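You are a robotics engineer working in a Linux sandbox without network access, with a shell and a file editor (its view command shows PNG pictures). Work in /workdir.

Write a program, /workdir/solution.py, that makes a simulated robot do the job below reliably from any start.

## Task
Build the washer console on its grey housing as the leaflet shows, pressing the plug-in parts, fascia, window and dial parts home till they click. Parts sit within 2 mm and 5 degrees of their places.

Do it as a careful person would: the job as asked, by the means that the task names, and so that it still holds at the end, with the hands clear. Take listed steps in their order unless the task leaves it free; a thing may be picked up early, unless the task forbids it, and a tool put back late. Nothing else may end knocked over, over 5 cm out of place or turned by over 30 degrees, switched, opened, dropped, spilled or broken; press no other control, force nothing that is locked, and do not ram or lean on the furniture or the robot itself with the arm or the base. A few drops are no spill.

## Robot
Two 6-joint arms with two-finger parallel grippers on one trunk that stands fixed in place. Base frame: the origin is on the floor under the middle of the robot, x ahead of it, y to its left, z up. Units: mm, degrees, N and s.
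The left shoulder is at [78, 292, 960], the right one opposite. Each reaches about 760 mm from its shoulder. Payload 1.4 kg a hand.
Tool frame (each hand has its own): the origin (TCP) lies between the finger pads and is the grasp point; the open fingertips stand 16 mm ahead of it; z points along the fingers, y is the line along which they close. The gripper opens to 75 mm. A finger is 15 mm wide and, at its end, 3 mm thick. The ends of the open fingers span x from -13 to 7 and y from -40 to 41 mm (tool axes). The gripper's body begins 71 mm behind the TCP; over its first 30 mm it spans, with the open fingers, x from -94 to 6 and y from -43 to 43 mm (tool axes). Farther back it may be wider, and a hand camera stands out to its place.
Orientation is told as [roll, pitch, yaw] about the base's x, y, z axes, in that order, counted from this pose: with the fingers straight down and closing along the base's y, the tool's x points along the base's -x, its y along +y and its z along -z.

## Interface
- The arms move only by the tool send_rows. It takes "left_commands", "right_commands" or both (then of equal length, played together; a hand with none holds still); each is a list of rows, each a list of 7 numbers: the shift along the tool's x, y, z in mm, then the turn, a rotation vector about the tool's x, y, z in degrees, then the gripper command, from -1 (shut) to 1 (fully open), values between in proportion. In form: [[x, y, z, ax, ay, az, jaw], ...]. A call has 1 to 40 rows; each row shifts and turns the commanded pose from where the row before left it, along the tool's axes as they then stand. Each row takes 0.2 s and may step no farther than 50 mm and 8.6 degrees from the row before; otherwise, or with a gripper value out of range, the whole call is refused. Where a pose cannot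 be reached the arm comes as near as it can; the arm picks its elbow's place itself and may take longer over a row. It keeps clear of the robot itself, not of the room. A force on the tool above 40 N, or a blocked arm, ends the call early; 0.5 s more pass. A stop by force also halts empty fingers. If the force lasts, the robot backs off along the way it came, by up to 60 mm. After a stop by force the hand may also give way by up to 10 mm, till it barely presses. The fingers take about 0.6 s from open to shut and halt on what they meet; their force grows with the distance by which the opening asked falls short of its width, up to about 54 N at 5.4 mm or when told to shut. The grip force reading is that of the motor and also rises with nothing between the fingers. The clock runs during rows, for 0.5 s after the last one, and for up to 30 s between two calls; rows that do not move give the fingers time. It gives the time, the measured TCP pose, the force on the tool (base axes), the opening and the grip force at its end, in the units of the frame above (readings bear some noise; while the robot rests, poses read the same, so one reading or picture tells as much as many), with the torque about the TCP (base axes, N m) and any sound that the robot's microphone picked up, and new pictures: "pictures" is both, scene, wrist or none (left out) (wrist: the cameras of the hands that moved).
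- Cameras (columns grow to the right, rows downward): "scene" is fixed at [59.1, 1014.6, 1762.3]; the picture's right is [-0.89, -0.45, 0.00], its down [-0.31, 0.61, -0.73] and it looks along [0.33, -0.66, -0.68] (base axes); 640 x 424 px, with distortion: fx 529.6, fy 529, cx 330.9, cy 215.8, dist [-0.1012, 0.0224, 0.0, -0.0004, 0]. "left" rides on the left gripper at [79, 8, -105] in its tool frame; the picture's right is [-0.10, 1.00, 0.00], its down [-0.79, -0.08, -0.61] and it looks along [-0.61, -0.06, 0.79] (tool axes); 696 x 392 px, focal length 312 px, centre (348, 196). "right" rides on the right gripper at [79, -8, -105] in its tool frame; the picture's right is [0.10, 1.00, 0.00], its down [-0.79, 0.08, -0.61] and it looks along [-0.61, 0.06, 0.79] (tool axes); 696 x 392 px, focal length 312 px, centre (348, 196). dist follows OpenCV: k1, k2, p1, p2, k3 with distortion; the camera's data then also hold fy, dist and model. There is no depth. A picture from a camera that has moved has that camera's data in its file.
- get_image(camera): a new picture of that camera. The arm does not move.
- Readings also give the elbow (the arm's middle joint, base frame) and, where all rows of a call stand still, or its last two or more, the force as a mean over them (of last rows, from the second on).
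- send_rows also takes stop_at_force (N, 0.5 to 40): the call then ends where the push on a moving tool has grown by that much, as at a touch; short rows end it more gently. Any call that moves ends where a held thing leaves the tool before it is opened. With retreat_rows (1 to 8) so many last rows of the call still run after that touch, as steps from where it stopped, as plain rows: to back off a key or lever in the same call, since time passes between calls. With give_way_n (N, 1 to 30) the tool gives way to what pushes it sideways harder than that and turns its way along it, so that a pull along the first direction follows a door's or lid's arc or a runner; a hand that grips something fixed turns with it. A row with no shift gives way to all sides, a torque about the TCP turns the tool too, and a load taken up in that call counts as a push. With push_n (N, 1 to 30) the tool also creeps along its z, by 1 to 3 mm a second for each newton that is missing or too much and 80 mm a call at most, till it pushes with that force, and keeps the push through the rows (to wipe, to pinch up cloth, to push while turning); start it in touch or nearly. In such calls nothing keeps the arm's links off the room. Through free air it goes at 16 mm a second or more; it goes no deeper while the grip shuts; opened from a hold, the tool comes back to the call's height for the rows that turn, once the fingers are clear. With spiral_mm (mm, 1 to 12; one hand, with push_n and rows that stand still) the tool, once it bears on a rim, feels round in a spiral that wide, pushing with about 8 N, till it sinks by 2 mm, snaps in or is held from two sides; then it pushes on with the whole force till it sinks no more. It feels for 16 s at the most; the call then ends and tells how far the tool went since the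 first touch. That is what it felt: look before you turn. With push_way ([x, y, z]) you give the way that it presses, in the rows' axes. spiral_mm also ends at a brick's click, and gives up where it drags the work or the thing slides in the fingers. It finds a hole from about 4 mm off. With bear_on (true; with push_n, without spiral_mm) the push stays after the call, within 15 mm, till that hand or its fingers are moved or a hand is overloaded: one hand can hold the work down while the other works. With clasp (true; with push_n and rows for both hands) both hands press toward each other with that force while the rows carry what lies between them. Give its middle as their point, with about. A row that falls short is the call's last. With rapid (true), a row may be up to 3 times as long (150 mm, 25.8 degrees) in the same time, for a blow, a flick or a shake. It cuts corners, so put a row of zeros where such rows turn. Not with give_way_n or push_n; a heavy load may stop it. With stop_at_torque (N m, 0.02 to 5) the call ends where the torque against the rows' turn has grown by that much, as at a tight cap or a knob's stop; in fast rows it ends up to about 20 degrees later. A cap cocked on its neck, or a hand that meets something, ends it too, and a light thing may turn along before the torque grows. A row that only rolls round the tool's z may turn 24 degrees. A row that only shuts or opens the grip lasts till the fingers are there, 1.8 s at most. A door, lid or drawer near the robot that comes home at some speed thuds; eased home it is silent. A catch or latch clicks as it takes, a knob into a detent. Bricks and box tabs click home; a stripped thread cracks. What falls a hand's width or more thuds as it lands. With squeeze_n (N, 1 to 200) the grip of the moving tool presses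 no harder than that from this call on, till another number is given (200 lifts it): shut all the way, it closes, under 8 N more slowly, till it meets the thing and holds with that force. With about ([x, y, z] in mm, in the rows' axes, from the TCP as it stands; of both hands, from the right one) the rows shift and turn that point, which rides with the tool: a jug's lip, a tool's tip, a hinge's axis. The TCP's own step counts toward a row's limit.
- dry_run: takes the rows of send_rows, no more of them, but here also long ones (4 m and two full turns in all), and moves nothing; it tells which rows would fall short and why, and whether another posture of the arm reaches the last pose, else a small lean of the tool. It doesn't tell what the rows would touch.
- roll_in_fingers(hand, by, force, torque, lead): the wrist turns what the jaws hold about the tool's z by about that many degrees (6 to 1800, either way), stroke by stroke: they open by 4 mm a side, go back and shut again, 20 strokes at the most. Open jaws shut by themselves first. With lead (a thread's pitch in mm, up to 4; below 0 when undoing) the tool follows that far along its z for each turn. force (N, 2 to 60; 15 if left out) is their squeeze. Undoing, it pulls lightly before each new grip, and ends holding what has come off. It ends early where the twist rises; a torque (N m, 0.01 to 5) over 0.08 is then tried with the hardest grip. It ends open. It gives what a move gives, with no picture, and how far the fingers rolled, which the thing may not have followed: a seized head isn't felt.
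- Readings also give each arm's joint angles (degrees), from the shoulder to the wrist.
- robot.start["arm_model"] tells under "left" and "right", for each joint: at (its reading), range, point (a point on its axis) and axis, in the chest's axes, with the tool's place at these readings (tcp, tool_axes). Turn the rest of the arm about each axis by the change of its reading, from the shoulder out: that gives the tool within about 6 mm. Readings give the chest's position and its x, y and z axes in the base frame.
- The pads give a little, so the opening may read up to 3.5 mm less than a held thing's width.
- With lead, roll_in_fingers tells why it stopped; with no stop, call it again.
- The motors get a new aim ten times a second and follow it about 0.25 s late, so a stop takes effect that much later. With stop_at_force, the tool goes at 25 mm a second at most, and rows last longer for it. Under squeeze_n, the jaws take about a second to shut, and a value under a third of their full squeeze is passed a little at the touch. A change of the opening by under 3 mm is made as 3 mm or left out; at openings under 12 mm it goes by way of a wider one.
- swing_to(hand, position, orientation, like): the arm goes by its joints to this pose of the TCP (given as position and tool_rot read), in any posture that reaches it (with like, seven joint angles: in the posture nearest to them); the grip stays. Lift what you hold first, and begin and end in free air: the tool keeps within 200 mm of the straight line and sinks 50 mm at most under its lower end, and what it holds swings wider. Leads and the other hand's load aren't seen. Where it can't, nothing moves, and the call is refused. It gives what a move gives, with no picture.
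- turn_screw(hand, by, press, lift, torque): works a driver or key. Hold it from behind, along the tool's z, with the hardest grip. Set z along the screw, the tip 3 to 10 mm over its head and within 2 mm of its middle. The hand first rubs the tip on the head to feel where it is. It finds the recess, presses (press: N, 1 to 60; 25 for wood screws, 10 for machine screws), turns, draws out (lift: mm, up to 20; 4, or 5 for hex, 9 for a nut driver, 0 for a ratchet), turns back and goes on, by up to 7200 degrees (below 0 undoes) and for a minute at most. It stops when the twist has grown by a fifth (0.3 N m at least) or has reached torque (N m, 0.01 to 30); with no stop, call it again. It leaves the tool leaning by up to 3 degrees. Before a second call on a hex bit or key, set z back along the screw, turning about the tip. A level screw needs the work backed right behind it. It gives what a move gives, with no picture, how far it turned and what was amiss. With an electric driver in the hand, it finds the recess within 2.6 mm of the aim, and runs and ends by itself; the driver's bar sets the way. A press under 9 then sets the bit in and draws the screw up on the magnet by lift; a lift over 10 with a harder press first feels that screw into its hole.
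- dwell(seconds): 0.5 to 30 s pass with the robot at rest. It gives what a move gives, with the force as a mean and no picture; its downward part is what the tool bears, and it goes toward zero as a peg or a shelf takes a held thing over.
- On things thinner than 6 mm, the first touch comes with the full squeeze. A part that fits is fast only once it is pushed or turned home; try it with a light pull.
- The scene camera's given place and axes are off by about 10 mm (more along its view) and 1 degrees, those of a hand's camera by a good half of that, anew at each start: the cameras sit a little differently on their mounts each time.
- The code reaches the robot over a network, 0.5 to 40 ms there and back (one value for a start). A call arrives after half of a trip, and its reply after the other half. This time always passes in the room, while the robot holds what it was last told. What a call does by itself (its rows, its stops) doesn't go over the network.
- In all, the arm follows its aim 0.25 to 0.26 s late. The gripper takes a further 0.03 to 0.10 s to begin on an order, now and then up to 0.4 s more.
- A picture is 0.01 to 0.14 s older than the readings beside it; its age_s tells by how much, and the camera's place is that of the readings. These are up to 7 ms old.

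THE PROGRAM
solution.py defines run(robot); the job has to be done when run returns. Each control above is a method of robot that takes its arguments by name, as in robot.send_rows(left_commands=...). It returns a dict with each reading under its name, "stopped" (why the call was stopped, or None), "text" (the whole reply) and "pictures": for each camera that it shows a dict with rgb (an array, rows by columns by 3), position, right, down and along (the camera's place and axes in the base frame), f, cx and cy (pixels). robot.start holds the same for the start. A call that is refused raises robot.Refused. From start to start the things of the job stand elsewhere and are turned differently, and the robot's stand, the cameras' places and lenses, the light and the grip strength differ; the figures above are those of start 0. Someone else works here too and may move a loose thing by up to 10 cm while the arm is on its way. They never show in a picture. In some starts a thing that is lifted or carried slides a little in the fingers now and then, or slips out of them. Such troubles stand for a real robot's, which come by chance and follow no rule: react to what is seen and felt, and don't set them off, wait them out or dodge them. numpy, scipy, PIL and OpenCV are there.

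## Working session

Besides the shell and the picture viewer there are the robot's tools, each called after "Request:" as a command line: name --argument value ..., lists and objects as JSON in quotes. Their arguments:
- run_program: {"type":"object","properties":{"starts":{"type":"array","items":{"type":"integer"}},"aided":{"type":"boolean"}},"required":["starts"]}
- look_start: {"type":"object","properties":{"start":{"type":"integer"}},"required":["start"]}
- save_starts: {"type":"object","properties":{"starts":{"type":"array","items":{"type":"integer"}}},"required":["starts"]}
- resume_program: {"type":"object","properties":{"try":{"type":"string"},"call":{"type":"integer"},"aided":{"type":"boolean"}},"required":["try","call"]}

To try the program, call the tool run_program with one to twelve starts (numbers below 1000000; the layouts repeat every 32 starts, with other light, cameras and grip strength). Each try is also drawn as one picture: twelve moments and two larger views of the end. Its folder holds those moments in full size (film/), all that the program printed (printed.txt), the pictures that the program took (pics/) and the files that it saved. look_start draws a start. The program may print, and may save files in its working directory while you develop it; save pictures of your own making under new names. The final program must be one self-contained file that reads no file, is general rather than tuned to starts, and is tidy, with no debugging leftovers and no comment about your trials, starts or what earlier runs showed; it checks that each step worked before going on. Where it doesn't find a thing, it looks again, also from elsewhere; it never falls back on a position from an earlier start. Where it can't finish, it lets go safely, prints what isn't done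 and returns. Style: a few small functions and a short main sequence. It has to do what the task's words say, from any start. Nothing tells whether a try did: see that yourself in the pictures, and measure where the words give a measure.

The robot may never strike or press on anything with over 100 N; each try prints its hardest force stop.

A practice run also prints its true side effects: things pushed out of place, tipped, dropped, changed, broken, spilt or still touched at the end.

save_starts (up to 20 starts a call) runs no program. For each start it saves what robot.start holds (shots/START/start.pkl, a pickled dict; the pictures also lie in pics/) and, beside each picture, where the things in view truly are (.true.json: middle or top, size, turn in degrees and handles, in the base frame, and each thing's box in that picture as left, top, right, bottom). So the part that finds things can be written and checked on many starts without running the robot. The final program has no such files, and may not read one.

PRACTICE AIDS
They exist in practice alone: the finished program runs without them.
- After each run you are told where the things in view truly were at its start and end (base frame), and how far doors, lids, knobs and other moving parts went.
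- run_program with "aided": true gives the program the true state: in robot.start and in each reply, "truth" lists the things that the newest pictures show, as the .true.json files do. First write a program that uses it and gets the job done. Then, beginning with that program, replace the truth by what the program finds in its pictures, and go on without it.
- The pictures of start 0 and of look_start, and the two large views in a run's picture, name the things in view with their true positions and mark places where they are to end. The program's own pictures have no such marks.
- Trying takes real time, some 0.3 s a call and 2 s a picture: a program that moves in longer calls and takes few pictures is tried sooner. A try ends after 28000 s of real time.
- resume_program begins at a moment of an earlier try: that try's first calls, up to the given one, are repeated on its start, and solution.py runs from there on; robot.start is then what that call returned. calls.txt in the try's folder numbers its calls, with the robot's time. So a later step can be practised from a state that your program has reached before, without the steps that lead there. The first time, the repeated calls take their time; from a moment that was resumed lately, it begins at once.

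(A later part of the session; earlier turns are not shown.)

View /workdir/v/a.png

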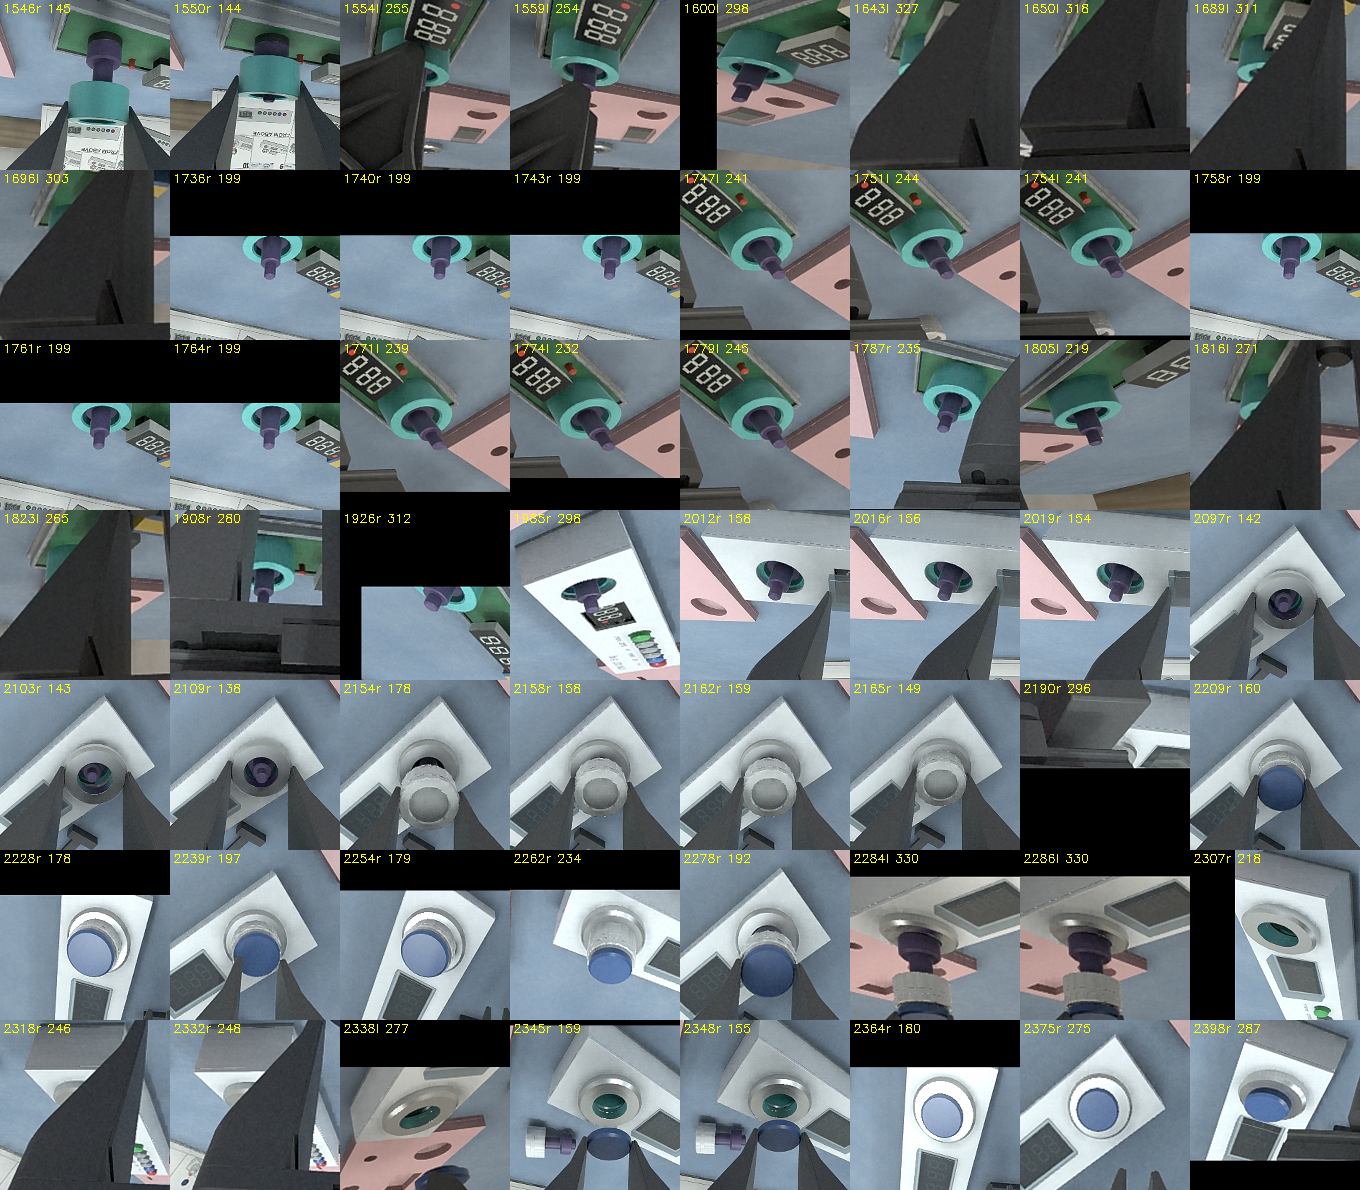

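```bash
cd /workdir; python3 dev/near.py v/a.png 069_start165 541,-108,800 2150 2310 40 8 40; sed -n '2135,2290p' runs/069_start165/calls.txt | awk '{printf "%s:%s:%s ", $1,$2,substr($4,1,4)} END{print ""}'; ls runs/069_start165/; grep -n "def press" -A42 src/e_arm.py
```

```text
33
2135:4644.8:send 2136:4646.3:send 2137:4647.4:send 2138:4648.9:send 2139:4651.8:send 2140:4652.9:send 2141:4655.6:send 2142:4656.8:send 2143:4658.3:send 2144:4659.8:send 2145:4660.1:dry_ 2146:4663.6:send 2147:4664.4:send 2148:4665.4:dry_ 2149:4671.8:send 2150:4677.9:send 2151:4678.6:send 2152:4679.2:dry_ 2153:4686.6:send 2154:4687.3:send 2155:4691.3:send 2156:4691.4:dry_ 2157:4694.2:send 2158:4694.9:send 2159:4699.4:send 2160:4701.5:send 2161:4702.2:send 2162:4705.7:send 2163:4707.7:send 2164:4709.3:send 2165:4710.4:send 2166:4711.9:send 2167:4713.0:send 2168:4713.9:send 2169:4716.9:send 2170:4718.2:send 2171:4718.7:dry_ 2172:4721.2:send 2173:4721.9:send 2174:4722.9:dry_ 2175:4729.3:send 2176:4735.4:send 2177:4736.1:send 2178:4736.7:dry_ 2179:4742.8:send 2180:4743.6:send 2181:4747.1:send 2182:4747.3:dry_ 2183:4754.9:send 2184:4755.6:send 2185:4756.9:dry_ 2186:4756.9:dry_ 2187:4757.0:dry_ 2188:4757.1:dry_ 2189:4761.4:send 2190:4762.1:send 2191:4766.6:send 2192:4768.5:send 2193:4770.4:send 2194:4772.0:send 2195:4773.3:send 2196:4774.0:send 2197:4775.0:dry_ 2198:4777.8:send 2199:4778.5:dry_ 2200:4784.4:send 2201:4785.1:send 2202:4785.9:send 2203:4790.4:send 2204:4791.1:send 2205:4800.4:send 2206:4802.3:send 2207:4803.8:send 2208:4805.4:send 2209:4805.6:dry_ 2210:4811.5:send 2211:4811.7:dry_ 2212:4815.2:send 2213:4818.3:send 2214:4821.5:send 2215:4822.2:send 2216:4823.4:send 2217:4827.2:send 2218:4827.9:send 2219:4831.1:send 2220:4832.2:send 2221:4834.9:send 2222:4835.8:send 2223:4836.2:dry_ 2224:4842.0:send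 2225:4842.7:send 2226:4843.7:dry_ 2227:4849.8:send 2228:4855.9:send 2229:4856.7:send 2230:4856.9:dry_ 2231:4860.4:send 2232:4861.1:send 2233:4863.3:send 2234:4863.4:dry_ 2235:4868.8:send 2236:4869.5:send 2237:4870.7:dry_ 2238:4870.7:dry_ 2239:4870.9:dry_ 2240:4870.9:dry_ 2241:4875.4:send 2242:4877.5:send 2243:4879.5:send 2244:4880.2:send 2245:4884.5:send 2246:4886.6:send 2247:4888.6:send 2248:4890.1:send 2249:4891.4:send 2250:4892.1:send 2251:4893.3:dry_ 2252:4897.3:send 2253:4897.8:dry_ 2254:4904.3:send 2255:4905.0:send 2256:4905.8:send 2257:4913.5:send 2258:4915.4:send 2259:4916.1:send 2260:4916.8:send 2261:4919.9:send 2262:4922.1:send 2263:4922.8:send 2264:4923.5:send 2265:4927.2:send 2266:4928.0:send 2267:4928.7:send 2268:4929.9:dry_ 2269:4936.5:send 2270:4938.2:send 2271:4939.7:send 2272:4940.8:send 2273:4942.0:send 2274:4944.3:send 2275:4945.2:send 2276:4947.9:send 2277:4948.9:send 2278:4950.4:send 2279:4951.9:send 2280:4952.2:dry_ 2281:4957.4:send 2282:4958.1:send 2283:4959.1:dry_ 2284:4965.1:send 2285:4970.8:send 2286:4971.6:send 2287:4972.1:dry_ 2288:4979.4:send 2289:4980.2:send 2290:4982.3:dry_ 
calls.txt
film
film.png
pics
printed.txt
solution.py
181:    def pressing(self, pose, point, force):
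182-        """What to ask for, so that the soft arm at `pose` presses down on `point` with `force`.
183-
184-        Where a plumb push would bend the arm too far, the push slants a little away from the shoulder.
185-        """
186-        q, local = joints(self.sign, self.as_told(pose)), apply(inv(pose), point)
187-        at = np.array([apply(links(self.sign, q + d)[-1], local) for d in np.eye(7, 6) * 0.1])
188-        lever, outward = (at[:6] - at[6]) / np.radians(100), turn(2, -self.sign * q[0])[:3, 0]
189-        for slant in np.linspace(0, 0.3, 7):
190-            aim = links(self.sign, q + np.degrees(force * lever @ (slant * outward - UP) / STIFFNESS))[-1]
191-            if length((aim - pose)[:3, 3]) < 95:
192-                break
193-        return aim
194-
195:    def press(self, pose, point, most=31):
196-        """Presses harder and harder till something clicks, and lets up softly. Gives whether it clicked."""
197-        clicks = self.clicks
198-        with contextlib.suppress(Trouble):
199-            for force in np.unique(np.minimum((8, 14, 19, 24, 28, 31), most)):
200-                self.send([self.pressing(pose, point, force)], step=7)
201-                if self.clicks > clicks:
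202-                    break
203-        self.send([self.pressing(pose, point, force * share) for share in (0.3, 0.15, 0.05, 0.01, 0)], step=15)
204-        return self.clicks > clicks
205-
206-    def look(self, fresh=True):
207-        """Takes a picture once the arm is at rest, or the one that came with the last reading."""
208-        if fresh:
209-            self.send([self.aim], pictures="wrist")
210-        view = View(self.reply["pictures"][self.side])
211-        view.arm, view.q, view.play, view.width = self, self.q, self.play, self.width
212-        self.view = view
213-        self.place(view)
214-        return view
215-
216-    def place(self, view):
217-        """Works out where the camera was for one of its views."""
218-        view.pose = self.drift @ self.tool_at(view.q, view.play) @ self.mount
219-        view.riders = [Body(finger_solids(view.width) + PALM[:1], inv(self.mount))]
220-
221-    def hand(self):
222-        return Body(finger_solids(self.width) + PALM, self.tool())
223-
224-    def balls(self, pose):
225-        """Centres and radii of balls that cover the arm and its load, with the tool at `pose`."""
226-        shoulder, elbow, wrist, hand, _ = links(self.sign, joints(self.sign, inv(self.stand()) @ pose))[:, :3, 3]
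227-        centres = np.vstack([np.linspace(shoulder, elbow, 4), np.linspace(elbow, wrist, 6), [hand],
228-                             apply(pose, [(-44, 0, -85), (-20, 0, -30), (0, 0, 5), (83, 0, -120), (30, 0, -135)])])
229-        radii = [55] * 4 + [50] * 6 + [50, 75, 35 + self.width / 3, 14 + self.width / 2, 30, 35]
230-        load = apply(pose @ self.in_hand, skin(self.held.solids[:1], 60)) if self.held else np.zeros((0, 3))
231-        return np.vstack([centres, load]), np.r_[radii, np.full(len(load), 25)]
232-
233-    def gap(self, pose, other, other_pose=None):
234-        """How far the arm, with its tool at `pose`, stays from the other one."""
235-        (mine, r), (theirs, s) = self.balls(pose), other.balls(other.tool() if other_pose is None else other_pose)
236-        return np.min(length(mine[:, None] - theirs) - r[:, None] - s)
```

View /workdir/v/a.png

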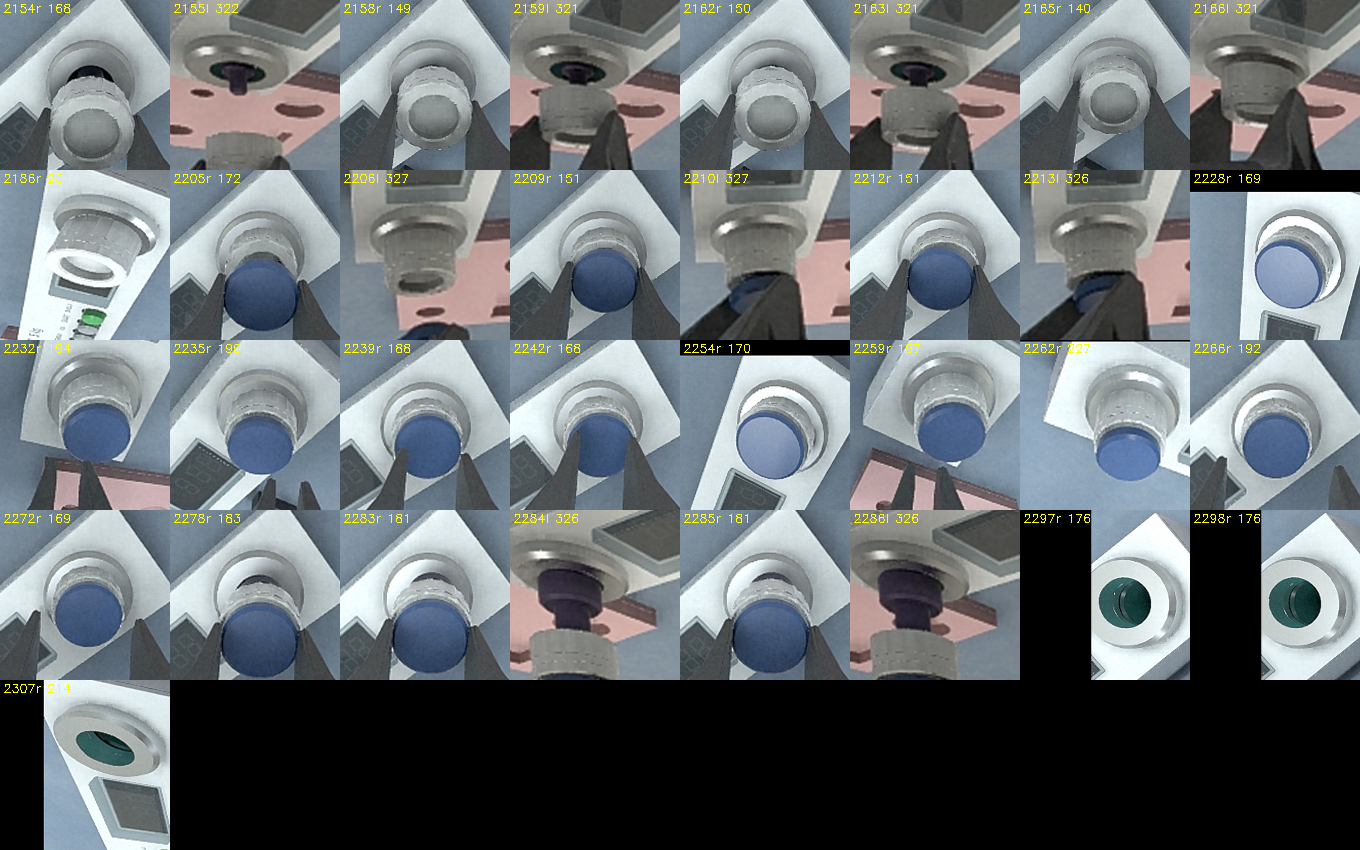

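```bash
cd /workdir; cat src/c_parts.py; sed -n 1,140p src/e_arm.py
```

```text
# ---------------------------------------------------------------- the things of the job
# Each is modelled as it stands when built in: x toward the dial, y away from the keys, z up from its foot.

BLUE_TOP, SIDE_LIGHT = np.array([103.0, 120, 139]), np.array([0.42, 0.445, 0.47])
BLACK, DARK, GREY, WHITE = (45, 46, 46), (61, 63, 63), (134, 139, 140), (222, 226, 227)
PAPER, CREAM, CHROME, SMOKED, HAZY = (230, 226, 208), (214, 212, 193), (175, 177, 175), (62, 78, 78), (60, 62, 66)
BRASS, PINK, GREEN, PURPLE = (160, 138, 75), (200, 159, 161), (58, 105, 72), (78, 69, 102)
ORANGE, YELLOW, TEAL, NAVY, SLATE = (198, 112, 57), (203, 182, 66), (94, 182, 178), (60, 83, 133), (86, 90, 92)
MIRROR = (100, 100, 100)  # an upright mirror shows what lies under it, as if it were clear
SEE_THROUGH = {SMOKED: 0.25, HAZY: 0.72, MIRROR: 0.95}
KEY_COLOURS = {"red": (177, 64, 62), "blue": (60, 101, 168), "grey": (141, 146, 150), "green": (68, 152, 86)}
KEYS = [(-63.5 + 21 * (i - 2.5), -11.5) for i in range(6)]
GLOSS = {MIRROR: 1, HAZY: 0.6, KEY_COLOURS["grey"]: 0.6}  # how much an edge counts whose colours are not as expected
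PIN = (79, 16)  # the red pin that tells the housing's ends apart
ROUND = 24


class Kind:
    """A kind of thing.

    turns: in how many ways it can be turned about z and look the same
    rests: the tilts, about x and then y, in which it can lie, the likeliest first
    falls: more tilts, in which a fall may leave it
    tips: tilts in which it may be let go, to topple a step nearer to upright
    grips: where the pads go (x, y, z), the width there, the closing line's heading and the fingers' depth
    entry: how far above its place it first meets what takes it
    loose: how far above its place it may be let go
    rough: it only stands in the way, and is not modelled closely
    lifts: how far above the table it may lie
    vague: how far its colours may differ from the model's
    """

    def __init__(self, solids, colour, turns=1, rests=((0, 0),), grips=(), entry=0, loose=0,
                 rough=False, lifts=(0,), vague=1, falls=(), tips=()):
        self.solids, self.colour, self.turns, self.grips = solids, np.array(colour, float), turns, grips
        self.entry, self.loose, self.rough, self.lifts, self.vague = entry, loose, rough, lifts, vague
        corners = np.vstack([solid.corners for solid in solids])
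        self.middle = (corners.min(0) + corners.max(0)) / 2
        self.radius, self.height = length(corners - self.middle).max(), corners[:, 2].max()
        self.large = bool(self.radius > 60)
        self.long = self.large and np.ptp(corners[:, 1]) < 70
        self.level = 0 if rough else solids[0].corners[:, 2].max() if self.large else 9 if self.height > 25 else 5
        self.bulk = np.prod(np.sort(np.ptp(corners, axis=0))[1:]) * (0.8 if turns == ROUND else 1)
        self.skin, points = skin(solids[:1], 40), skin(solids, 1 + self.radius / 15)
        self.surface = points[Body(solids, np.eye(4)).distance(points) < 0.3]
        self.foot = corners[corners[:, 2] < 0.1]
        self.foot_size = np.ptp(self.foot[:, :2], axis=0).min() / 2
        self.rests, self.falls, self.tips = ([self.tilted(x, y) for x, y in tilts] for tilts in (rests, falls, tips))

    def tilted(self, x, y):
        """Its pose on level ground at the origin."""
        pose = turn(1, y) @ turn(0, x) @ shift(*-self.middle)
        return raised(pose, -Body(self.solids, pose).corners()[:, 2].min())


def socket(x, y, outside, inside, top):
    shape = box if len(outside) == 2 else disc
    return shape(x, y, *outside, 1.6, top, BLACK, [shape(x, y, *inside, 1.6, top)])


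def tube(outside, inside, z0, z1, colour):
    return disc(0, 0, outside, z0, z1, colour, [disc(0, 0, inside, z0, z1)])


def board_solids():
    return ([box(0, 0, 281, 47, 0, 1.6, GREEN, [disc(*PIN, 5.4, 0, 1.6)])]
            + [disc(x, y, 8.7, 1.6, 3.4, DARK) for x, y in KEYS]
            + [disc(x, -11.5, 4.2, 1.6, 16.2, CREAM) for x in (-131.5, 4.5)]
            + [socket(x, 12.3, (17, 11.8), (11.6, 6.5), 6.9) for x in (-118, -84)]
            + [socket(-52, 12.3, (18, 10), (13.1, 4.5), 6.9), socket(-25, 12.3, (13.7,), (7.2,), 6.9),
               socket(46, 5.9, (31.2, 9.5), (27.3, 4.2), 13.8), socket(110, 0, (24.7,), (11.8,), 6.6),
               box(5, 12.4, 21.5, 18, 1.6, 21, NAVY), box(5, 12.4, 13.6, 18.3, 1.6, 21.2, (195, 160, 75))])


def housing_solids():
    return ([box(0, 0, 294, 60, 0, 3.3, GREY), box(0, 0, 288.3, 54.3, 3.3, 11, GREY, [box(0, 0, 282, 48, 3.3, 11)]),
             disc(*PIN, 4.8, 3.3, 16, KEY_COLOURS["red"])]
            + [box(x, 0, 4.1, 48, 3.3, 8, GREY) for x in (-135, -85, -35, 20, 60, 110, 135)])


def fascia_solids():
    holes = [disc(x, y, 15.4, 30, 33) for x, y in KEYS]
    holes += [disc(110, 0, 31.6, 30, 33), box(46, 0, 51.8, 27.7, 30, 33), box(0, 0, 289, 55, 0, 30.01)]
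    return [box(0, 0, 294.2, 60.2, 0, 33, WHITE, holes)]


def frame_solids():
    holes = [disc(x + 63.5, 0, 14.4, 0, 11.5) for x, _ in KEYS] + [disc(x, 0, 5, 0, 11.5) for x in (-68, 68)]
    return [box(0, 0, 147.2, 22.3, 0, 11.5, CREAM, holes)]


def display_solids():
    loops = [(x, y) for x in (-10.95, 2.5, 13.95) for y in (-3.55, 3.55)]
    return ([box(0, 0, 49.4, 23.5, 6.5, 15.5, (200, 200, 195)), box(0, 0, 49.41, 23.51, 15.4, 15.6, BLACK),
             box(0, 5.9, 25.2, 3.4, 0, 6.5, BRASS), disc(-20.4, 5.3, 4, 15.6, 15.7, KEY_COLOURS["red"])]
            + [box(x, y, 8, 9.1, 15.6, 15.7, (170, 178, 172), [box(x, y, 4.7, 5.1, 15.65, 15.7)]) for x, y in loops])


def plug_in(long, wide, plug, colour):
    solids = [box(0, 0, long, wide, 5.4, 19.3, colour), box(0, 0, *plug, 0, 5.4, BRASS)]
    grips = [(0, 0, 14.5, long, 0, 4), (0, 0, 13, long, 0, 2), (0, 0, 15.5, wide, 90, 4)]
    return Kind(solids, colour, 2, ((90, 0), (0, 0), (0, 90), (180, 0)), grips, entry=5.3, tips=((112, 0),))


def lid(solids, colour, turns, grips, vague=1, falls=((90, 0),)):
    """A flat part with a short spigot under it."""
    return Kind(solids, colour, turns, grips=grips, entry=3, loose=1.5, vague=vague,
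                falls=falls, tips=((90, 0), (55, 0)))


def key(colour):
    grips = [(0, 0, 24, 14, 0, 4), (0, 0, 22, 14, 0, 2)]
    return Kind([disc(0, 0, 13.5, 0, 28.4, colour)], colour, ROUND, ((0, 0), (90, 0)), grips, entry=10, loose=3)


def wedge(wide, deep, high, colour):
    corners = [(x, y, z) for x in (-wide / 2, wide / 2) for y, z in ((0, 0), (deep / 2, high), (deep, 0))]
    return hull(corners, [(0, 3), (0, 1), (3, 4), (1, 4), (1, 2), (4, 5), (2, 5)], colour)


KINDS = {
    "housing": Kind(housing_solids(), GREY),
    "board": Kind(board_solids(), GREEN, grips=[(5, 12.4, 15, 21.5, 0, 7), (5, 12.4, 15, 18, 90, 7)],
                  entry=11, lifts=(0, 12), falls=((-96, 0),)),
    "key frame": Kind(frame_solids(), CREAM, 2, ((0, 0), (90, 0)), [(0, 0, 8, 22, 90, 4)], entry=15),
    "relay": plug_in(18.7, 14.6, (11, 4.2), ORANGE),
    "capacitor": plug_in(17.8, 10.6, (12.1, 2.5), YELLOW),
    "buzzer": Kind([disc(0, 0, 13.8, 5.5, 15.3, SLATE), disc(0, 0, 6.6, 0, 5.5, BRASS)], SLATE, ROUND,
                   ((0, 0), (90, 0), (180, 0)), [(0, 0, 11.5, 14, 0, 4), (0, 0, 11.5, 14, 0, 2), (0, 0, 9, 14, 0, 2)],
                   entry=5.3, falls=((57, 0),), tips=((108, 0),)),
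    "display": Kind(display_solids(), BLACK, 1, ((22, 0), (-55, 0), (90, 0), (-90, 0), (180, 0)),
                    [(0, 0, 12, 50, 0, 4), (0, 0, 12, 50, 0, 2), (0, 0, 12, 24, 90, 4), (0, 0, 12, 24, 90, 2),
                     (0, 0, 9, 50, 0, 1.9)], entry=6, vague=1.5, tips=((100, 0), (-100, 0))),
    "rotor": Kind([disc(0, 0, across, z0, z1, PURPLE) for across, z0, z1 in
                   ((24.7, 5.5, 16.2), (11, 0, 5.5), (13.7, 16.2, 33.2), (8.2, 33.2, 42.6))], PURPLE, ROUND,
                  ((107, 0), (0, 0), (38, 0)), [(0, 0, 27, 14, 0, 5), (0, 0, 27, 14, 0, 2), (0, 0, 12, 25, 0, 4)],
                  entry=5.3),
    "light ring": Kind([tube(41, 25.6, 0, 21.6, TEAL)], TEAL, ROUND, ((0, 0), (90, 0)),
                       [(0, 0, 16, 41, 0, 6)], entry=17),
    "fascia": Kind(fascia_solids(), WHITE, grips=[(0, 0, 22, 60, 90, 9), (84, 0, 31.4, 26, 0, 5)], entry=8.5,
                   falls=((90, 0), (-90, 0))),
    "window": lid([box(0, 0, 57.7, 33.4, 3, 8.4, HAZY), hull(box(0, 0, 52.4, 27.9, 0, 3).corners, [], SMOKED)],
                  DARK, 2, [(0, 0, 6, 34, 90, 2), (0, 0, 6, 58, 0, 2)], vague=2),
    "bezel": lid([tube(44.6, 24.4, 3, 8.4, MIRROR), tube(30, 24.4, 0, 3, MIRROR),
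                  cone(44.8, 41.3, 8.4, 10.6, CHROME, [disc(0, 0, 24.4, -50, 10.6)])],
                 CHROME, ROUND, [(0, 0, 6.5, 45, 0, 3), (0, 0, 6.5, 45, 0, 2)], vague=1.3),
    "knob": Kind([disc(0, 0, 33.6, 0, 18, WHITE, [disc(0, 0, 22.4, 13.3, 18)])], WHITE, ROUND,
                 ((0, 0), (90, 0), (180, 0)), [(0, 0, 12, 34, 0, 5), (0, 0, 8, 34, 0, 3)], entry=10, tips=((102, 0),)),
    "cap": lid([disc(0, 0, 29.2, 3, 8.7, NAVY), disc(0, 0, 21, 0, 3, NAVY), cone(29.2, 26, 8.7, 10.5, NAVY)],
               NAVY, ROUND, [(0, 0, 6.5, 29, 0, 3), (0, 0, 6.5, 29, 0, 2), (0, 0, 4.5, 29, 0, 1.9)],
               falls=((90, 0), (180, 0))),
    **{name + " key": key(colour) for name, colour in KEY_COLOURS.items()},
    "plug tray": Kind([box(0, 0, 150, 104, 0, 12.2, PINK, [
        box(-50, -30, 12.2, 7.1, 4, 12.2), box(0, -30, 12.2, 7.1, 4, 12.2), box(50, -30, 13.3, 5.1, 4, 12.2),
        box(-30, 31, 27.5, 5.5, 4, 12.2), disc(50, 25, 8, 4, 12.2)])], PINK),
    "dial tray": Kind([box(0, 0, 156, 116, 0, 12.2, PINK, [
        disc(-40, 30, 32.8, 4, 12.2), disc(-40, -33, 13.1, 4, 12.2), disc(40, -33, 22.8, 4, 12.2),
        box(37, 31, 52, 28, 10, 12.2)])], PINK),
    "board rest": Kind([box(0, 0, 169, 12, 0, 4, DARK)] + [box(x, 0, 11.6, 35.4, 0, 11.4, DARK) for x in (-90, 90)],
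                       DARK, 2),
    "leaflet": Kind([wedge(421, 294, 263, PAPER)], PAPER, 2, rough=True),
    "bin": Kind([box(0, 0, 230, 150, 0, 124, DARK), box(-115, 0, 2, 107, 34, 60, (255, 255, 255))],
                BLACK, rough=True, vague=2.2),
}

# The leaflet's steps: the part, what takes it, its place there, and where it is pressed till it clicks.
STEPS = [
    ("board", "housing", (0, 0, 8), None),
    ("key frame", "board", (-63.5, -11.5, 1.6), None),
    ("relay", "board", (-118, 12.3, 1.7), (0, 0)),
    ("relay", "board", (-84, 12.3, 1.7), (0, 0)),
    ("capacitor", "board", (-52, 12.3, 1.7), (0, 0)),
    ("buzzer", "board", (-25, 12.3, 2), (0, 0)),
    ("display", "board", (46, 0, 7.8), (0, 6)),
    ("rotor", "board", (110, 0, 2), (0, 0)),
    ("light ring", "board", (110, 0, 1.6), None),
    *[(colour + " key", "board", (x, y, 4), None)
      for colour, (x, y) in zip(("red", "blue", "grey", "grey", "grey", "green"), KEYS)],
    ("fascia", "housing", (0, 0, 3.3), (0, 0)),
    ("window", "fascia", (46, 0, 30.2), (0, 0)),
    ("bezel", "fascia", (110, 0, 30), (0, 0)),
    ("knob", "rotor", (0, 0, 33.5), (0, 0)),
    ("cap", "knob", (0, 0, 15), (0, 0)),
]


class Thing(Body):
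    """A thing on the table or in a hand. `host` is what it has been built onto.

    `alarms` counts how often it seemed to have moved, and then was found at the same place.
    """

    def __init__(self, name, pose, kind=None, fallen=False):
        self.name, self.kind, self.host = name, kind or KINDS[name], None
        self.fallen, self.dragged, self.alarms = fallen, False, 0
        super().__init__(self.kind.solids, pose)

    def middle(self):
        return apply(self.pose, self.kind.middle)


# ---------------------------------------------------------------- the gripper, in the tool's frame

FINGER = np.array([(16, -4, 2.9), (-10.7, -26, 7.6), (-53, -54, 25)])  # along it: z, rear edge's x, thickness
PALM = [box(-43.5, 0, 101, 90, -110, -53, BLACK), box(-44, 0, 70, 70, -200, -110, BLACK),
        box(83, 0, 24, 44, -134, -108, BLACK), box(40, 0, 70, 36, -150, -120, BLACK)]


def finger_solids(width):
    solids = []
    for side, piece in itertools.product((-1, 1), (0, 1)):
        corners = [(x, side * (width / 2 + y), z) for z, rear, thick in FINGER[piece:piece + 2]
                   for x, y in ((6, 0), (6, thick), (rear, thick / 2), (rear, 0))]
        solids.append(hull(corners, [(1, 5), (3, 7), (0, 4)] + [(0, 1), (0, 3)] * (piece == 0), (60, 60, 60)))
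    return solids


def finger_points(width, levels, spacing):
    points = []
    for z in levels:
        rear, thick = (np.interp(-z, -FINGER[:, 0], FINGER[:, i]) for i in (1, 2))
        points += [(x, side * (width / 2 + y), z) for side in (-1, 1)
                   for x in np.linspace(rear, 6, int((6 - rear) / spacing) + 2)
                   for y in np.linspace(0, thick, int(thick / spacing / 1.5) + 2)]
    return np.array(points)


@functools.cache
def hand_points(width):
    """Close points on the fingers' ends, and sparse ones on the rest of the hand."""
    return (finger_points(width, np.arange(16, -15, -3), 3),
            np.vstack([finger_points(width, np.linspace(-20, -53, 4), 12), skin(PALM[::2], 16), skin(PALM[1::2], 25)]))


# ---------------------------------------------------------------- the arms

LOW, HIGH = np.array([-148, -88, -999, -88, 2, -118]), np.array([173, 118, 175, 88, 178, 118])
FOREARM = np.hypot(245, 60)
STRAIGHT = np.degrees(np.arctan2(60, 245))  # what the elbow reads when the arm is stretched out
DOWN = np.diag([-1.0, 1, -1, 1])
WRIST_TO_TCP = np.array([44, 0, 166.3])
NARROW = -0.8  # the jaw command with which the fingers hide least
PLAY = 0.11  # degrees, in the first joint
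STIFFNESS = np.array([80, 80, 80, 10, 10, 10])  # N m per radian
SAG = np.array([1.46, 2.8, 2.3, 10])  # degrees per metre of lever
SHAKE = np.array([0.6, 1, -1, 1.2, 1.2, 1.2])


def links(sign, q):
    """The frames of shoulder, elbow, wrist, hand and tool. `sign` is 1 for the left arm, -1 for the right."""
    q = np.moveaxis(q, -1, 0)
    shoulder = shift(60, 300 * sign, 960) @ turn(2, -sign * q[0]) @ shift(20) @ turn(1, q[1])
    elbow = shoulder @ shift(z=264) @ turn(1, q[2] - 90)
    wrist = elbow @ shift(245, 0, 60) @ turn(1, q[3] - 90)
    hand = wrist @ shift(z=-74) @ turn(0, sign * (q[4] - 90)) @ turn(2, sign * q[5])
    return np.array([shoulder, elbow, wrist, hand, hand @ DOWN @ shift(*WRIST_TO_TCP)])


def joints(sign, poses, longest=None):
    """The joint angles for tool poses. Where these are too far, the elbow comes out more than straight.

    With `longest`, the wrist comes as near as it can without going farther than that from the shoulder.
    """
    R = poses[..., :3, :3]
    x, y, z = np.moveaxis(poses[..., :3, 3] - R @ WRIST_TO_TCP - [60, 300 * sign, 960], -1, 0)
    way = np.arctan2(y, x)
    c, s, M = np.cos(way)[..., None], np.sin(way)[..., None], R * [-1, 1, -1]
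    ahead, across = c * M[..., 0, :] + s * M[..., 1, :], c * M[..., 1, :] - s * M[..., 0, :]
    pitch = np.arctan2(ahead[..., 2], M[..., 2, 2])
    out, up = np.hypot(x, y) - 20 + 74 * np.sin(pitch), z + 74 * np.cos(pitch)
    far = np.clip(np.hypot(out, up), 30, longest or 263.999 + FOREARM)
    shoulder = np.arctan2(out, up) - np.arccos((264 ** 2 + far ** 2 - FOREARM ** 2) / (2 * 264 * far))
    elbow = np.arccos((far ** 2 - 264 ** 2 - FOREARM ** 2) / (2 * 264 * FOREARM))
    elbow = elbow + np.radians(STRAIGHT + (0 if longest else far - np.hypot(out, up)))
    return np.degrees(np.stack([-sign * way, shoulder, elbow, pitch - shoulder - elbow + np.pi,
                                np.pi / 2 - sign * np.arcsin(across[..., 2].clip(-1, 1)),
                                sign * np.arctan2(across[..., 0], across[..., 1])], -1))


def usual_mount(sign):
    """The camera's pose in the tool's frame."""
    right, down = np.array([-0.0975 * sign, 0.9952, 0.001]), np.array([-0.7872, -0.077 * sign, -0.6118])
    T = shift(79, 8 * sign, -105)
    T[:3, :3] = Rotation.from_matrix(np.c_[right, down, np.cross(right, down)]).as_matrix()
    return T


def between(a, b, step, degrees):
    """Poses on the straight way from a to b, no farther apart than `step` and `degrees`."""
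    way = untwist(inv(a) @ b)
    count = int(np.ceil(max(length(way[:3]) / step, length(way[3:]) / degrees, 1e-9)))
    return [a @ twist(way * (i + 1) / count) for i in range(count)]


class Arm:
    """One arm. Its methods take and give true poses: `flaws` turns them into the poses that the robot reads.

    The flaws are the six joints' offsets, more sag in the wrist, and the shift and pitch of the arm's foot.
    `drift` is what the pictures add to them near the place where the hand works.
    """

    def __init__(self, robot, side):
        self.robot, self.side, self.sign = robot, side, 1 if side == "left" else -1
        self.flaws, self.play, self.q, self.mount = np.zeros(11), 0.0, None, usual_mount(self.sign)
        self.held, self.in_hand, self.gripped = None, None, 0  # the load, its pose in the tool's frame and its width
        self.view, self.clicks, self.drift = None, 0, np.eye(4)
        self.setbacks = []  # tool poses at which something went wrong, and how much to shun each
        self.read(robot.start)
        self.aim, self.jaw = self.told, 1.0

    def read(self, reply):
        self.reply, self.width = reply, reply[self.side + "_grip_width"]
        self.told = shift(*reply[self.side + "_position"])
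        self.told[:3, :3] = Rotation.from_euler("xyz", reply[self.side + "_tool_rot"], degrees=True).as_matrix()
        self.told = self.told @ DOWN
        before, self.q = self.q, joints(self.sign, self.told)
        if before is not None:
            self.play = np.clip(self.play + before[0] - self.q[0], -PLAY, PLAY)
        if self.held:
            self.held.pose = self.tool() @ self.in_hand

    def bend(self, q):
        """By how much the true joint angles differ from their readings."""
        frames = links(self.sign, q)[:, :3]
        axes = [frames[0, :, 1]] * 3 + [self.sign * frames[2, :, 0]]
        lever = np.sum(np.cross(UP, frames[3:, :, 3].mean(0) - frames[:4, :, 3]) * axes, 1) / 1000
        return self.flaws[:6] + np.r_[0, -0.3 * np.eye(4)[1] + (SAG + self.flaws[6] * np.eye(4)[2]) * lever, 0]

    def stand(self):
        """How the whole arm is displaced. The readings hide most of what the wrist's offsets do to the TCP."""
        pitch, roll, spin = self.flaws[3:6]
        hidden = [1.7 + 4.25 * pitch, self.sign * (0.5 - 1.1 * roll + 0.55 * spin), 0.4 - 0.55 * pitch]
        foot = shift(60, 300 * self.sign, 960)
        return foot @ shift(*(hidden + self.flaws[7:10])) @ turn(1, self.flaws[10] - 0.9) @ inv(foot)

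    def tool_at(self, q, play):
        return self.stand() @ links(self.sign, q + self.bend(q) + [play, 0, 0, 0, 0, 0])[-1]

    def tool(self):
        return self.drift @ self.tool_at(self.q, self.play)

    def as_told(self, pose):
        q = joints(self.sign, inv(self.drift @ self.stand()) @ pose, 514.5)
        return links(self.sign, q - self.bend(q - self.bend(q)))[-1]

    def call(self, control, aims, **options):
        """Hands the robot the rows that lead through poses as it reads them. Gives its reply."""
        rows = [[*map(float, untwist(inv(a) @ b)), self.jaw] for a, b in itertools.pairwise([self.aim, *aims])]
        try:
            return control(**{self.side + "_commands": rows}, **options)
        except self.robot.Refused as refusal:
            raise Trouble(f"the {self.side} arm refused a move") from refusal

    def send(self, aims, step=40, **options):
        """Moves through poses as the robot reads them."""
        poses = [pose for a, b in itertools.pairwise([self.aim, *aims]) for pose in between(a, b, step, 8)]
        for some in (poses[first:first + 40] for first in range(0, len(poses), 40)):
            self.read(self.call(self.robot.send_rows, some, **options))
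            self.clicks += any(sound in str(self.reply.get("heard")) for sound in ("click", "snap"))
            short = re.search(r"out of reach.*?row (\d+)", self.reply["text"])
            self.aim = self.told if self.reply["stopped"] else some[int(short[1]) - 1 if short else -1]
            if self.reply["stopped"] or short:
                raise Trouble(self.reply["stopped"] or "a pose is out of reach")
            if self.has_lost_load():
                raise Trouble(f"the {self.held.name} has slipped out")

    def has_lost_load(self):
        return self.held and self.width < 0.7 * self.gripped - 1

    def can_follow(self, poses):
        aims = [self.as_told(pose) for pose in poses[::-1 - len(poses) // 40][::-1]]
        return "short" not in self.call(self.robot.dry_run, aims)["text"]
```

```bash
cd /workdir; cat runs/069_start165/pics/2212_right.json | head -c 700; echo; ls runs/069_start165/pics/*.png | xargs -n1 basename | sort -n | awk -F_ '$1>=2186 && $1<=2400' | tr '\n' ' '; echo; sed -n '2180,2381p' runs/069_start165/calls.txt | awk '{printf "%s:%.1f%s ", $1,$2-p,(substr($4,1,1)=="d"?"D":""); p=$2} END{print ""}'; python3 dev/near.py v/a.png 069_start165 541,-108,835 2276 2350 75 6 24
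```

```text
{"position": [571.6, -153.3, 940.9], "right": [-0.7448, -0.6648, -0.0578], "down": [-0.6054, 0.6368, 0.4775], "along": [-0.2807, 0.3906, -0.8768], "f": 312.3, "cx": 348.0, "cy": 196.0, "age_s": 0.092}
2186_right.png 2190_right.png 2196_right.png 2200_right.png 2205_right.png 2206_left.png 2209_right.png 2210_left.png 2212_right.png 2213_left.png 2228_right.png 2232_right.png 2235_right.png 2239_right.png 2242_right.png 2254_right.png 2259_right.png 2262_right.png 2266_right.png 2272_right.png 2278_right.png 2283_right.png 2284_left.png 2285_right.png 2286_left.png 2297_right.png 2298_right.png 2300_right.png 2307_right.png 2311_right.png 2314_right.png 2318_right.png 2326_right.png 2332_right.png 2337_right.png 2338_left.png 2341_right.png 2342_left.png 2345_right.png 2346_left.png 2348_right.png 2349_left.png 2364_right.png 2368_right.png 2372_right.png 2375_right.png 2379_right.png 2382_right.png 2385_right.png 2389_right.png 2392_right.png 2395_right.png 2398_right.png 
2180:4743.6 2181:3.5 2182:0.2D 2183:7.6 2184:0.7 2185:1.3D 2186:0.0D 2187:0.1D 2188:0.1D 2189:4.3 2190:0.7 2191:4.5 2192:1.9 2193:1.9 2194:1.6 2195:1.3 2196:0.7 2197:1.0D 2198:2.8 2199:0.7D 2200:5.9 2201:0.7 2202:0.8 2203:4.5 2204:0.7 2205:9.3 2206:1.9 2207:1.5 2208:1.6 2209:0.2D 2210:5.9 2211:0.2D 2212:3.5 2213:3.1 2214:3.2 2215:0.7 2216:1.2 2217:3.8 2218:0.7 2219:3.2 2220:1.1 2221:2.7 2222:0.9 2223:0.4D 2224:5.8 2225:0.7 2226:1.0D 2227:6.1 2228:6.1 2229:0.8 2230:0.2D 2231:3.5 2232:0.7 2233:2.2 2234:0.1D 2235:5.4 2236:0.7 2237:1.2D 2238:0.0D 2239:0.2D 2240:0.0D 2241:4.5 2242:2.1 2243:2.0 2244:0.7 2245:4.3 2246:2.1 2247:2.0 2248:1.5 2249:1.3 2250:0.7 2251:1.2D 2252:4.0 2253:0.5D 2254:6.5 2255:0.7 2256:0.8 2257:7.7 2258:1.9 2259:0.7 2260:0.7 2261:3.1 2262:2.2 2263:0.7 2264:0.7 2265:3.7 2266:0.8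 2267:0.7 2268:1.2D 2269:6.6 2270:1.7 2271:1.5 2272:1.1 2273:1.2 2274:2.3 2275:0.9 2276:2.7 2277:1.0 2278:1.5 2279:1.5 2280:0.3D 2281:5.2 2282:0.7 2283:1.0D 2284:6.0 2285:5.7 2286:0.8 2287:0.5D 2288:7.3 2289:0.8 2290:2.1D 2291:2.4 2292:0.7 2293:0.9D 2294:7.2 2295:7.1 2296:0.7 2297:0.6D 2298:5.4 2299:0.7 2300:4.8D 2301:8.1 2302:0.7 2303:0.4D 2304:5.7 2305:5.5 2306:0.7 2307:0.3D 2308:2.6 2309:0.7 2310:0.3D 2311:4.7 2312:0.8 2313:0.3D 2314:3.1 2315:0.7 2316:0.8D 2317:3.4 2318:0.7 2319:0.5D 2320:5.7 2321:0.7 2322:0.3D 2323:3.2 2324:0.7 2325:1.0D 2326:5.1 2327:0.7 2328:1.0D 2329:5.6 2330:0.1D 2331:6.7 2332:0.8 2333:0.7D 2334:3.7 2335:0.8 2336:0.9D 2337:4.1 2338:0.8 2339:1.0D 2340:4.3 2341:0.7 2342:0.4D 2343:3.3 2344:0.8 2345:0.5D 2346:2.9 2347:0.8 2348:0.5D 2349:4.3 2350:0.7 2351:0.4D 2352:3.3 2353:0.7 2354:0.3D 2355:2.8 2356:0.7 2357:8.1D 2358:7.2 2359:0.1D 2360:6.3 2361:0.8 2362:0.8D 2363:6.3 2364:6.2 2365:0.7 2366:0.5D 2367:7.3 2368:0.8 2369:6.9D 2370:2.7 2371:0.7 2372:0.9D 2373:7.7 2374:0.7 2375:0.3D 2376:3.5 2377:0.7 2378:9.9 2379:1.5 2380:0.1D 2381:5.6 
17
```

View /workdir/v/a.png

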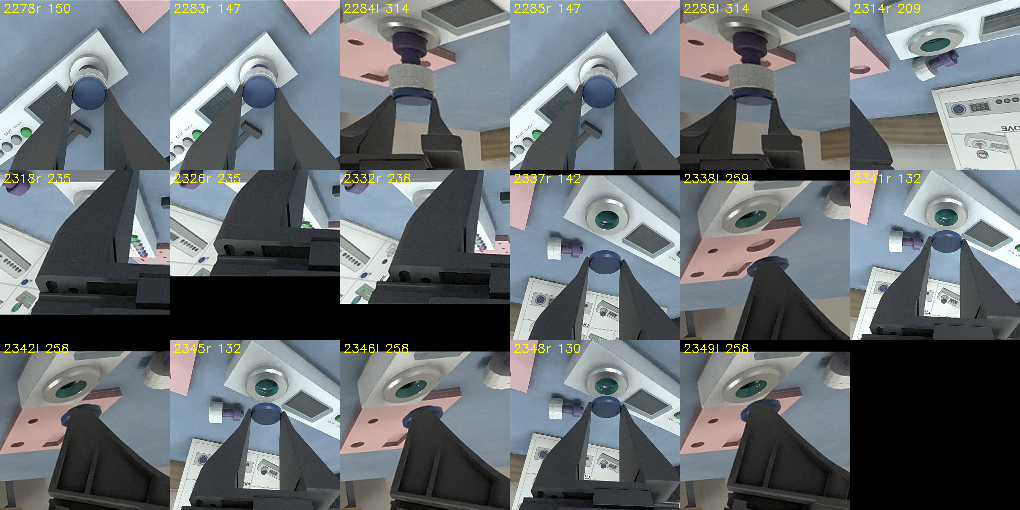

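```bash
cd /workdir; sed -n 140,180p src/e_arm.py; grep -n "def way_to_poke" -A32 src/f_plan.py; grep -n "def check_load" -A40 src/j_look.py; grep -n "def observe" -A25 src/*.py; grep -n "def misfit" -A8 src/*.py
```

```text
        return "short" not in self.call(self.robot.dry_run, aims)["text"]

    def move(self, poses, step=40, **options):
        self.send([self.as_told(pose) for pose in poses], step, **options)

    def glide(self, poses):
        """Moves fast, but starts, turns and stops softly, so that the arm does not swing."""
        stations = [self.aim, *map(self.as_told, poses)]
        aims = [aim for a, b in itertools.pairwise(stations) for aim in between(a, b, 38, 7.6)]
        for some in np.array_split(np.array(aims), 1 + len(aims) // 36):
            angles = joints(self.sign, np.array([self.aim] * 2 + [*some] + [some[-1]] * 2))
            smooth = ndimage.convolve1d(angles, np.array([1, 2, 3, 2, 1]) / 9, axis=0, mode="nearest")
            self.send([links(self.sign, q)[-1] for q in smooth], step=45)
        if length((self.told - self.aim)[:3, 3]) > 12:
            self.settle(poses[-1], within=4)

    def grip(self, width, **options):
        self.jaw = float(np.clip(width / 37.5 - 1, -1, 1))
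        self.send([self.aim] * 2, **options)

    def shake(self, poses, sizes):
        """Moves through the poses with a small shake, which frees the joints from their friction."""
        angles = joints(self.sign, np.array([self.as_told(pose) for pose in poses]))
        shaken = [links(self.sign, q + SHAKE * size * (-1) ** i)[-1] for i, (q, size) in enumerate(zip(angles, sizes))]
        self.send(shaken, step=30)
        self.play = 0.0
        self.read(self.reply)

    def ease(self, pose, size=0.8, last=0.1):
        """Goes straight to a pose near by, with a fading shake."""
        way = between(self.tool(), pose, 2, 1) + [pose] * 6
        self.shake(way, [*np.linspace(size, last, len(way) - 1), 0])

    def settle(self, pose, within=0.8, size=0.9, tries=3):
        """Comes to rest at a pose in free air, and learns how far from its aim the arm rests there."""
        for _ in range(tries):
            self.ease(pose, size)
            self.aim = self.aim @ twist(0.7 * untwist(inv(self.aim) @ self.told))
            if length((self.tool() - pose)[:3, 3] * [1, 1, 0.6]) < within:
                break

224:def way_to_poke(world, part, point):
225-    """The arm, its pose and the opening with which the fingertips press best on the top of a part."""
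226-    relief, top = world.relief(part), apply(part.pose, (*point, part.kind.height))
227-    width = part.kind.grips[0][3] if part.kind.turns == ROUND else min(grip[3] for grip in part.kind.grips)
228-    opening = round(min(0.68 * width, width - 10))
229-    tools = np.array([hand_pose(top, yaw, leaning) @ shift(-1 - 5 * np.sign(leaning), 0, -16)
230-                      for yaw in range(0, 360, 15) for leaning in range(-20, 50, 10)])
231-    cost = np.array([awkwardness(arm, relief, tools, opening) + (lean(tools) / 60) ** 2 for arm in world.arms])
232-    if not np.isfinite(cost.min()):
233-        raise Trouble(f"no way to press the {part.name}")
234-    side, number = np.unravel_index(cost.argmin(), cost.shape)
235-    return world.arms[side], tools[number], opening
236-
237-
238-def clear_pulls(world, part):
239-    """The pulls by which a part can slide to a better spot: how much better it is, the pull, and its steps."""
240-    relief, middle = world.relief(part), part.middle()
241-    for pull in (apply(turn(2, way), (70, 0, 0)) for way in range(0, 360, 20)):
242-        steps = np.array([shift(*pull * share) for share in np.linspace(0.15, 1, 7)])
243-        on_way, at_end = (relief.room(steps @ part.pose, part.kind.surface, by) for by in (1, 12))
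244-        before, after = (abs(np.hypot(x - 60, abs(y) - 300) - 400) for x, y, _ in (middle, middle + pull))
245-        if after < max(before, 150) and world.table[cell_of(middle + 1.4 * pull)] and min(*on_way, at_end[-1]) > -1:
246-            yield before - after, pull, steps
247-
248-
249-def hooks(arm, part, way):
250-    """Poses of the shut fingers on or behind a part that is to go along `way`, and how surely each takes it along."""
251-    shape, middle, tips = Relief([part]), part.middle(), hand_points(6)[0]
252-    size, outward = np.max((middle - part.corners()) @ way), turn(2, heading(middle[:2] - [60, 300 * arm.sign]))
253-    stances = np.array([outward @ hand_pose((6, 0, 0), yaw, leaning) @ turn(2, spin) @ shift(-1, 0, -16)
254-                        for yaw, leaning, spin in lattice(range(-20, 21, 10), range(0, 75, 5), range(-90, 91, 30))])
255-    tools = np.vstack([shift(*middle - (size + gap) * way) @ stances for gap in (12, 8, 4, 0, -4, -9, -14, -20)])
256-    tools = tools[leeway(arm, tools) > -15]
142:def check_load(world, eyes):
143-    """Looks at what the first of the arms holds, and finds it anew if it has slid in the fingers."""
144-    arm, part = eyes[0], eyes[0].held
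145-    outlines = observe(world, eyes, (0, -4, 4) if eyes[1:] else (0,))
146-    tool, swing = arm.tool(), min(12, 250 / part.kind.radius)
147-    guesses = [tool @ shift(5 * x, 0, 5 * z) @ turn(1, swing * pitch) @ arm.in_hand
148-               for x, z, pitch in itertools.product((0, -1, 1), repeat=3)]
149-    before, corners = part.pose, part.corners()
150-    best_guess(world, eyes, part, guesses, GRIP_DOUBT * [2, 1, 2, 1, 2, 1], tool)
151-    plain = length(arm.view.project(part.corners()) - arm.view.project(corners)).max() > 3
152-    if 1.5 < length(part.corners() - corners).max() < (99 if plain else 5.5):
153-        arm.in_hand = inv(tool) @ part.pose
154-        return observe(world, eyes)
155-    part.pose = before
156-    return outlines
157-
158-
159-def misfit(part, place):
160-    """How far a part's foot is beside its place and above it, at the worst."""
161-    foot = part.kind.foot
162-    off = apply(inv(place) @ part.pose, foot) - foot
163-    return np.array([length(off[:, :2].mean(0) if part.kind.turns == ROUND else off[:, :2]).max(), off[:, 2].max()])
src/g_see.py:59:def observe(world, arms, depths=(0,)):
src/g_see.py-60-    """Takes a picture with each arm, and fits the hands and the things in sight. Gives the outlines.
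src/g_see.py-61-
src/g_see.py-62-    A camera tells distance poorly, so the fit may set out from several `depths` along the first one's line of sight.
src/g_see.py-63-    """
src/g_see.py-64-    views, hands = [arm.look() for arm in arms], [Body(finger_solids(arm.width), arm.tool()) for arm in arms]
src/g_see.py-65-    things = [thing for thing in world.things if not thing.kind.rough]
src/g_see.py-66-    before, fits = {body: body.pose for body in views + hands + things}, []
src/g_see.py-67-    for depth in depths:
src/g_see.py-68-        set_poses(before)
src/g_see.py-69-        frees = [Free([view, hand] + [arm.held] * bool(arm.held), HAND_DOUBT, hand.pose)
src/g_see.py-70-                 for arm, view, hand in zip(arms, views, hands)]
src/g_see.py-71-        frees += [world.freedom(thing) for thing in things if any(in_sight(view, thing) for view in views)]
src/g_see.py-72-        for body in frees[0].owners:
src/g_see.py-73-            body.pose = shift(*depth * unit((before[hands[0]] - before[views[0]])[:3, 3])) @ body.pose
src/g_see.py-74-        for reaches in ((8, 6), (5, 4), (3, 2, 2)):
src/g_see.py-75-            outlines = [outline for view, own in zip(views, hands)
src/g_see.py-76-                        for outline in outlines_in(view, things, [hand for hand in hands if hand is not own])]
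src/g_see.py-77-            fit(outlines, frees, reaches)
src/g_see.py-78-        fits.append((support(outlines) - 0.005 * bool(depth), {body: body.pose for body in before}, outlines))
src/g_see.py-79-    _, poses, outlines = max(fits, key=lambda each: each[0])
src/g_see.py-80-    set_poses(poses)
src/g_see.py-81-    for arm, hand in zip(arms, hands):
src/g_see.py-82-        arm.drift = hand.pose @ inv(arm.tool_at(arm.q, arm.play))
src/g_see.py-83-        if arm.held:
src/g_see.py-84-            arm.in_hand = inv(hand.pose) @ arm.held.pose
src/j_look.py:159:def misfit(part, place):
src/j_look.py-160-    """How far a part's foot is beside its place and above it, at the worst."""
src/j_look.py-161-    foot = part.kind.foot
src/j_look.py-162-    off = apply(inv(place) @ part.pose, foot) - foot
src/j_look.py-163-    return np.array([length(off[:, :2].mean(0) if part.kind.turns == ROUND else off[:, :2]).max(), off[:, 2].max()])
```

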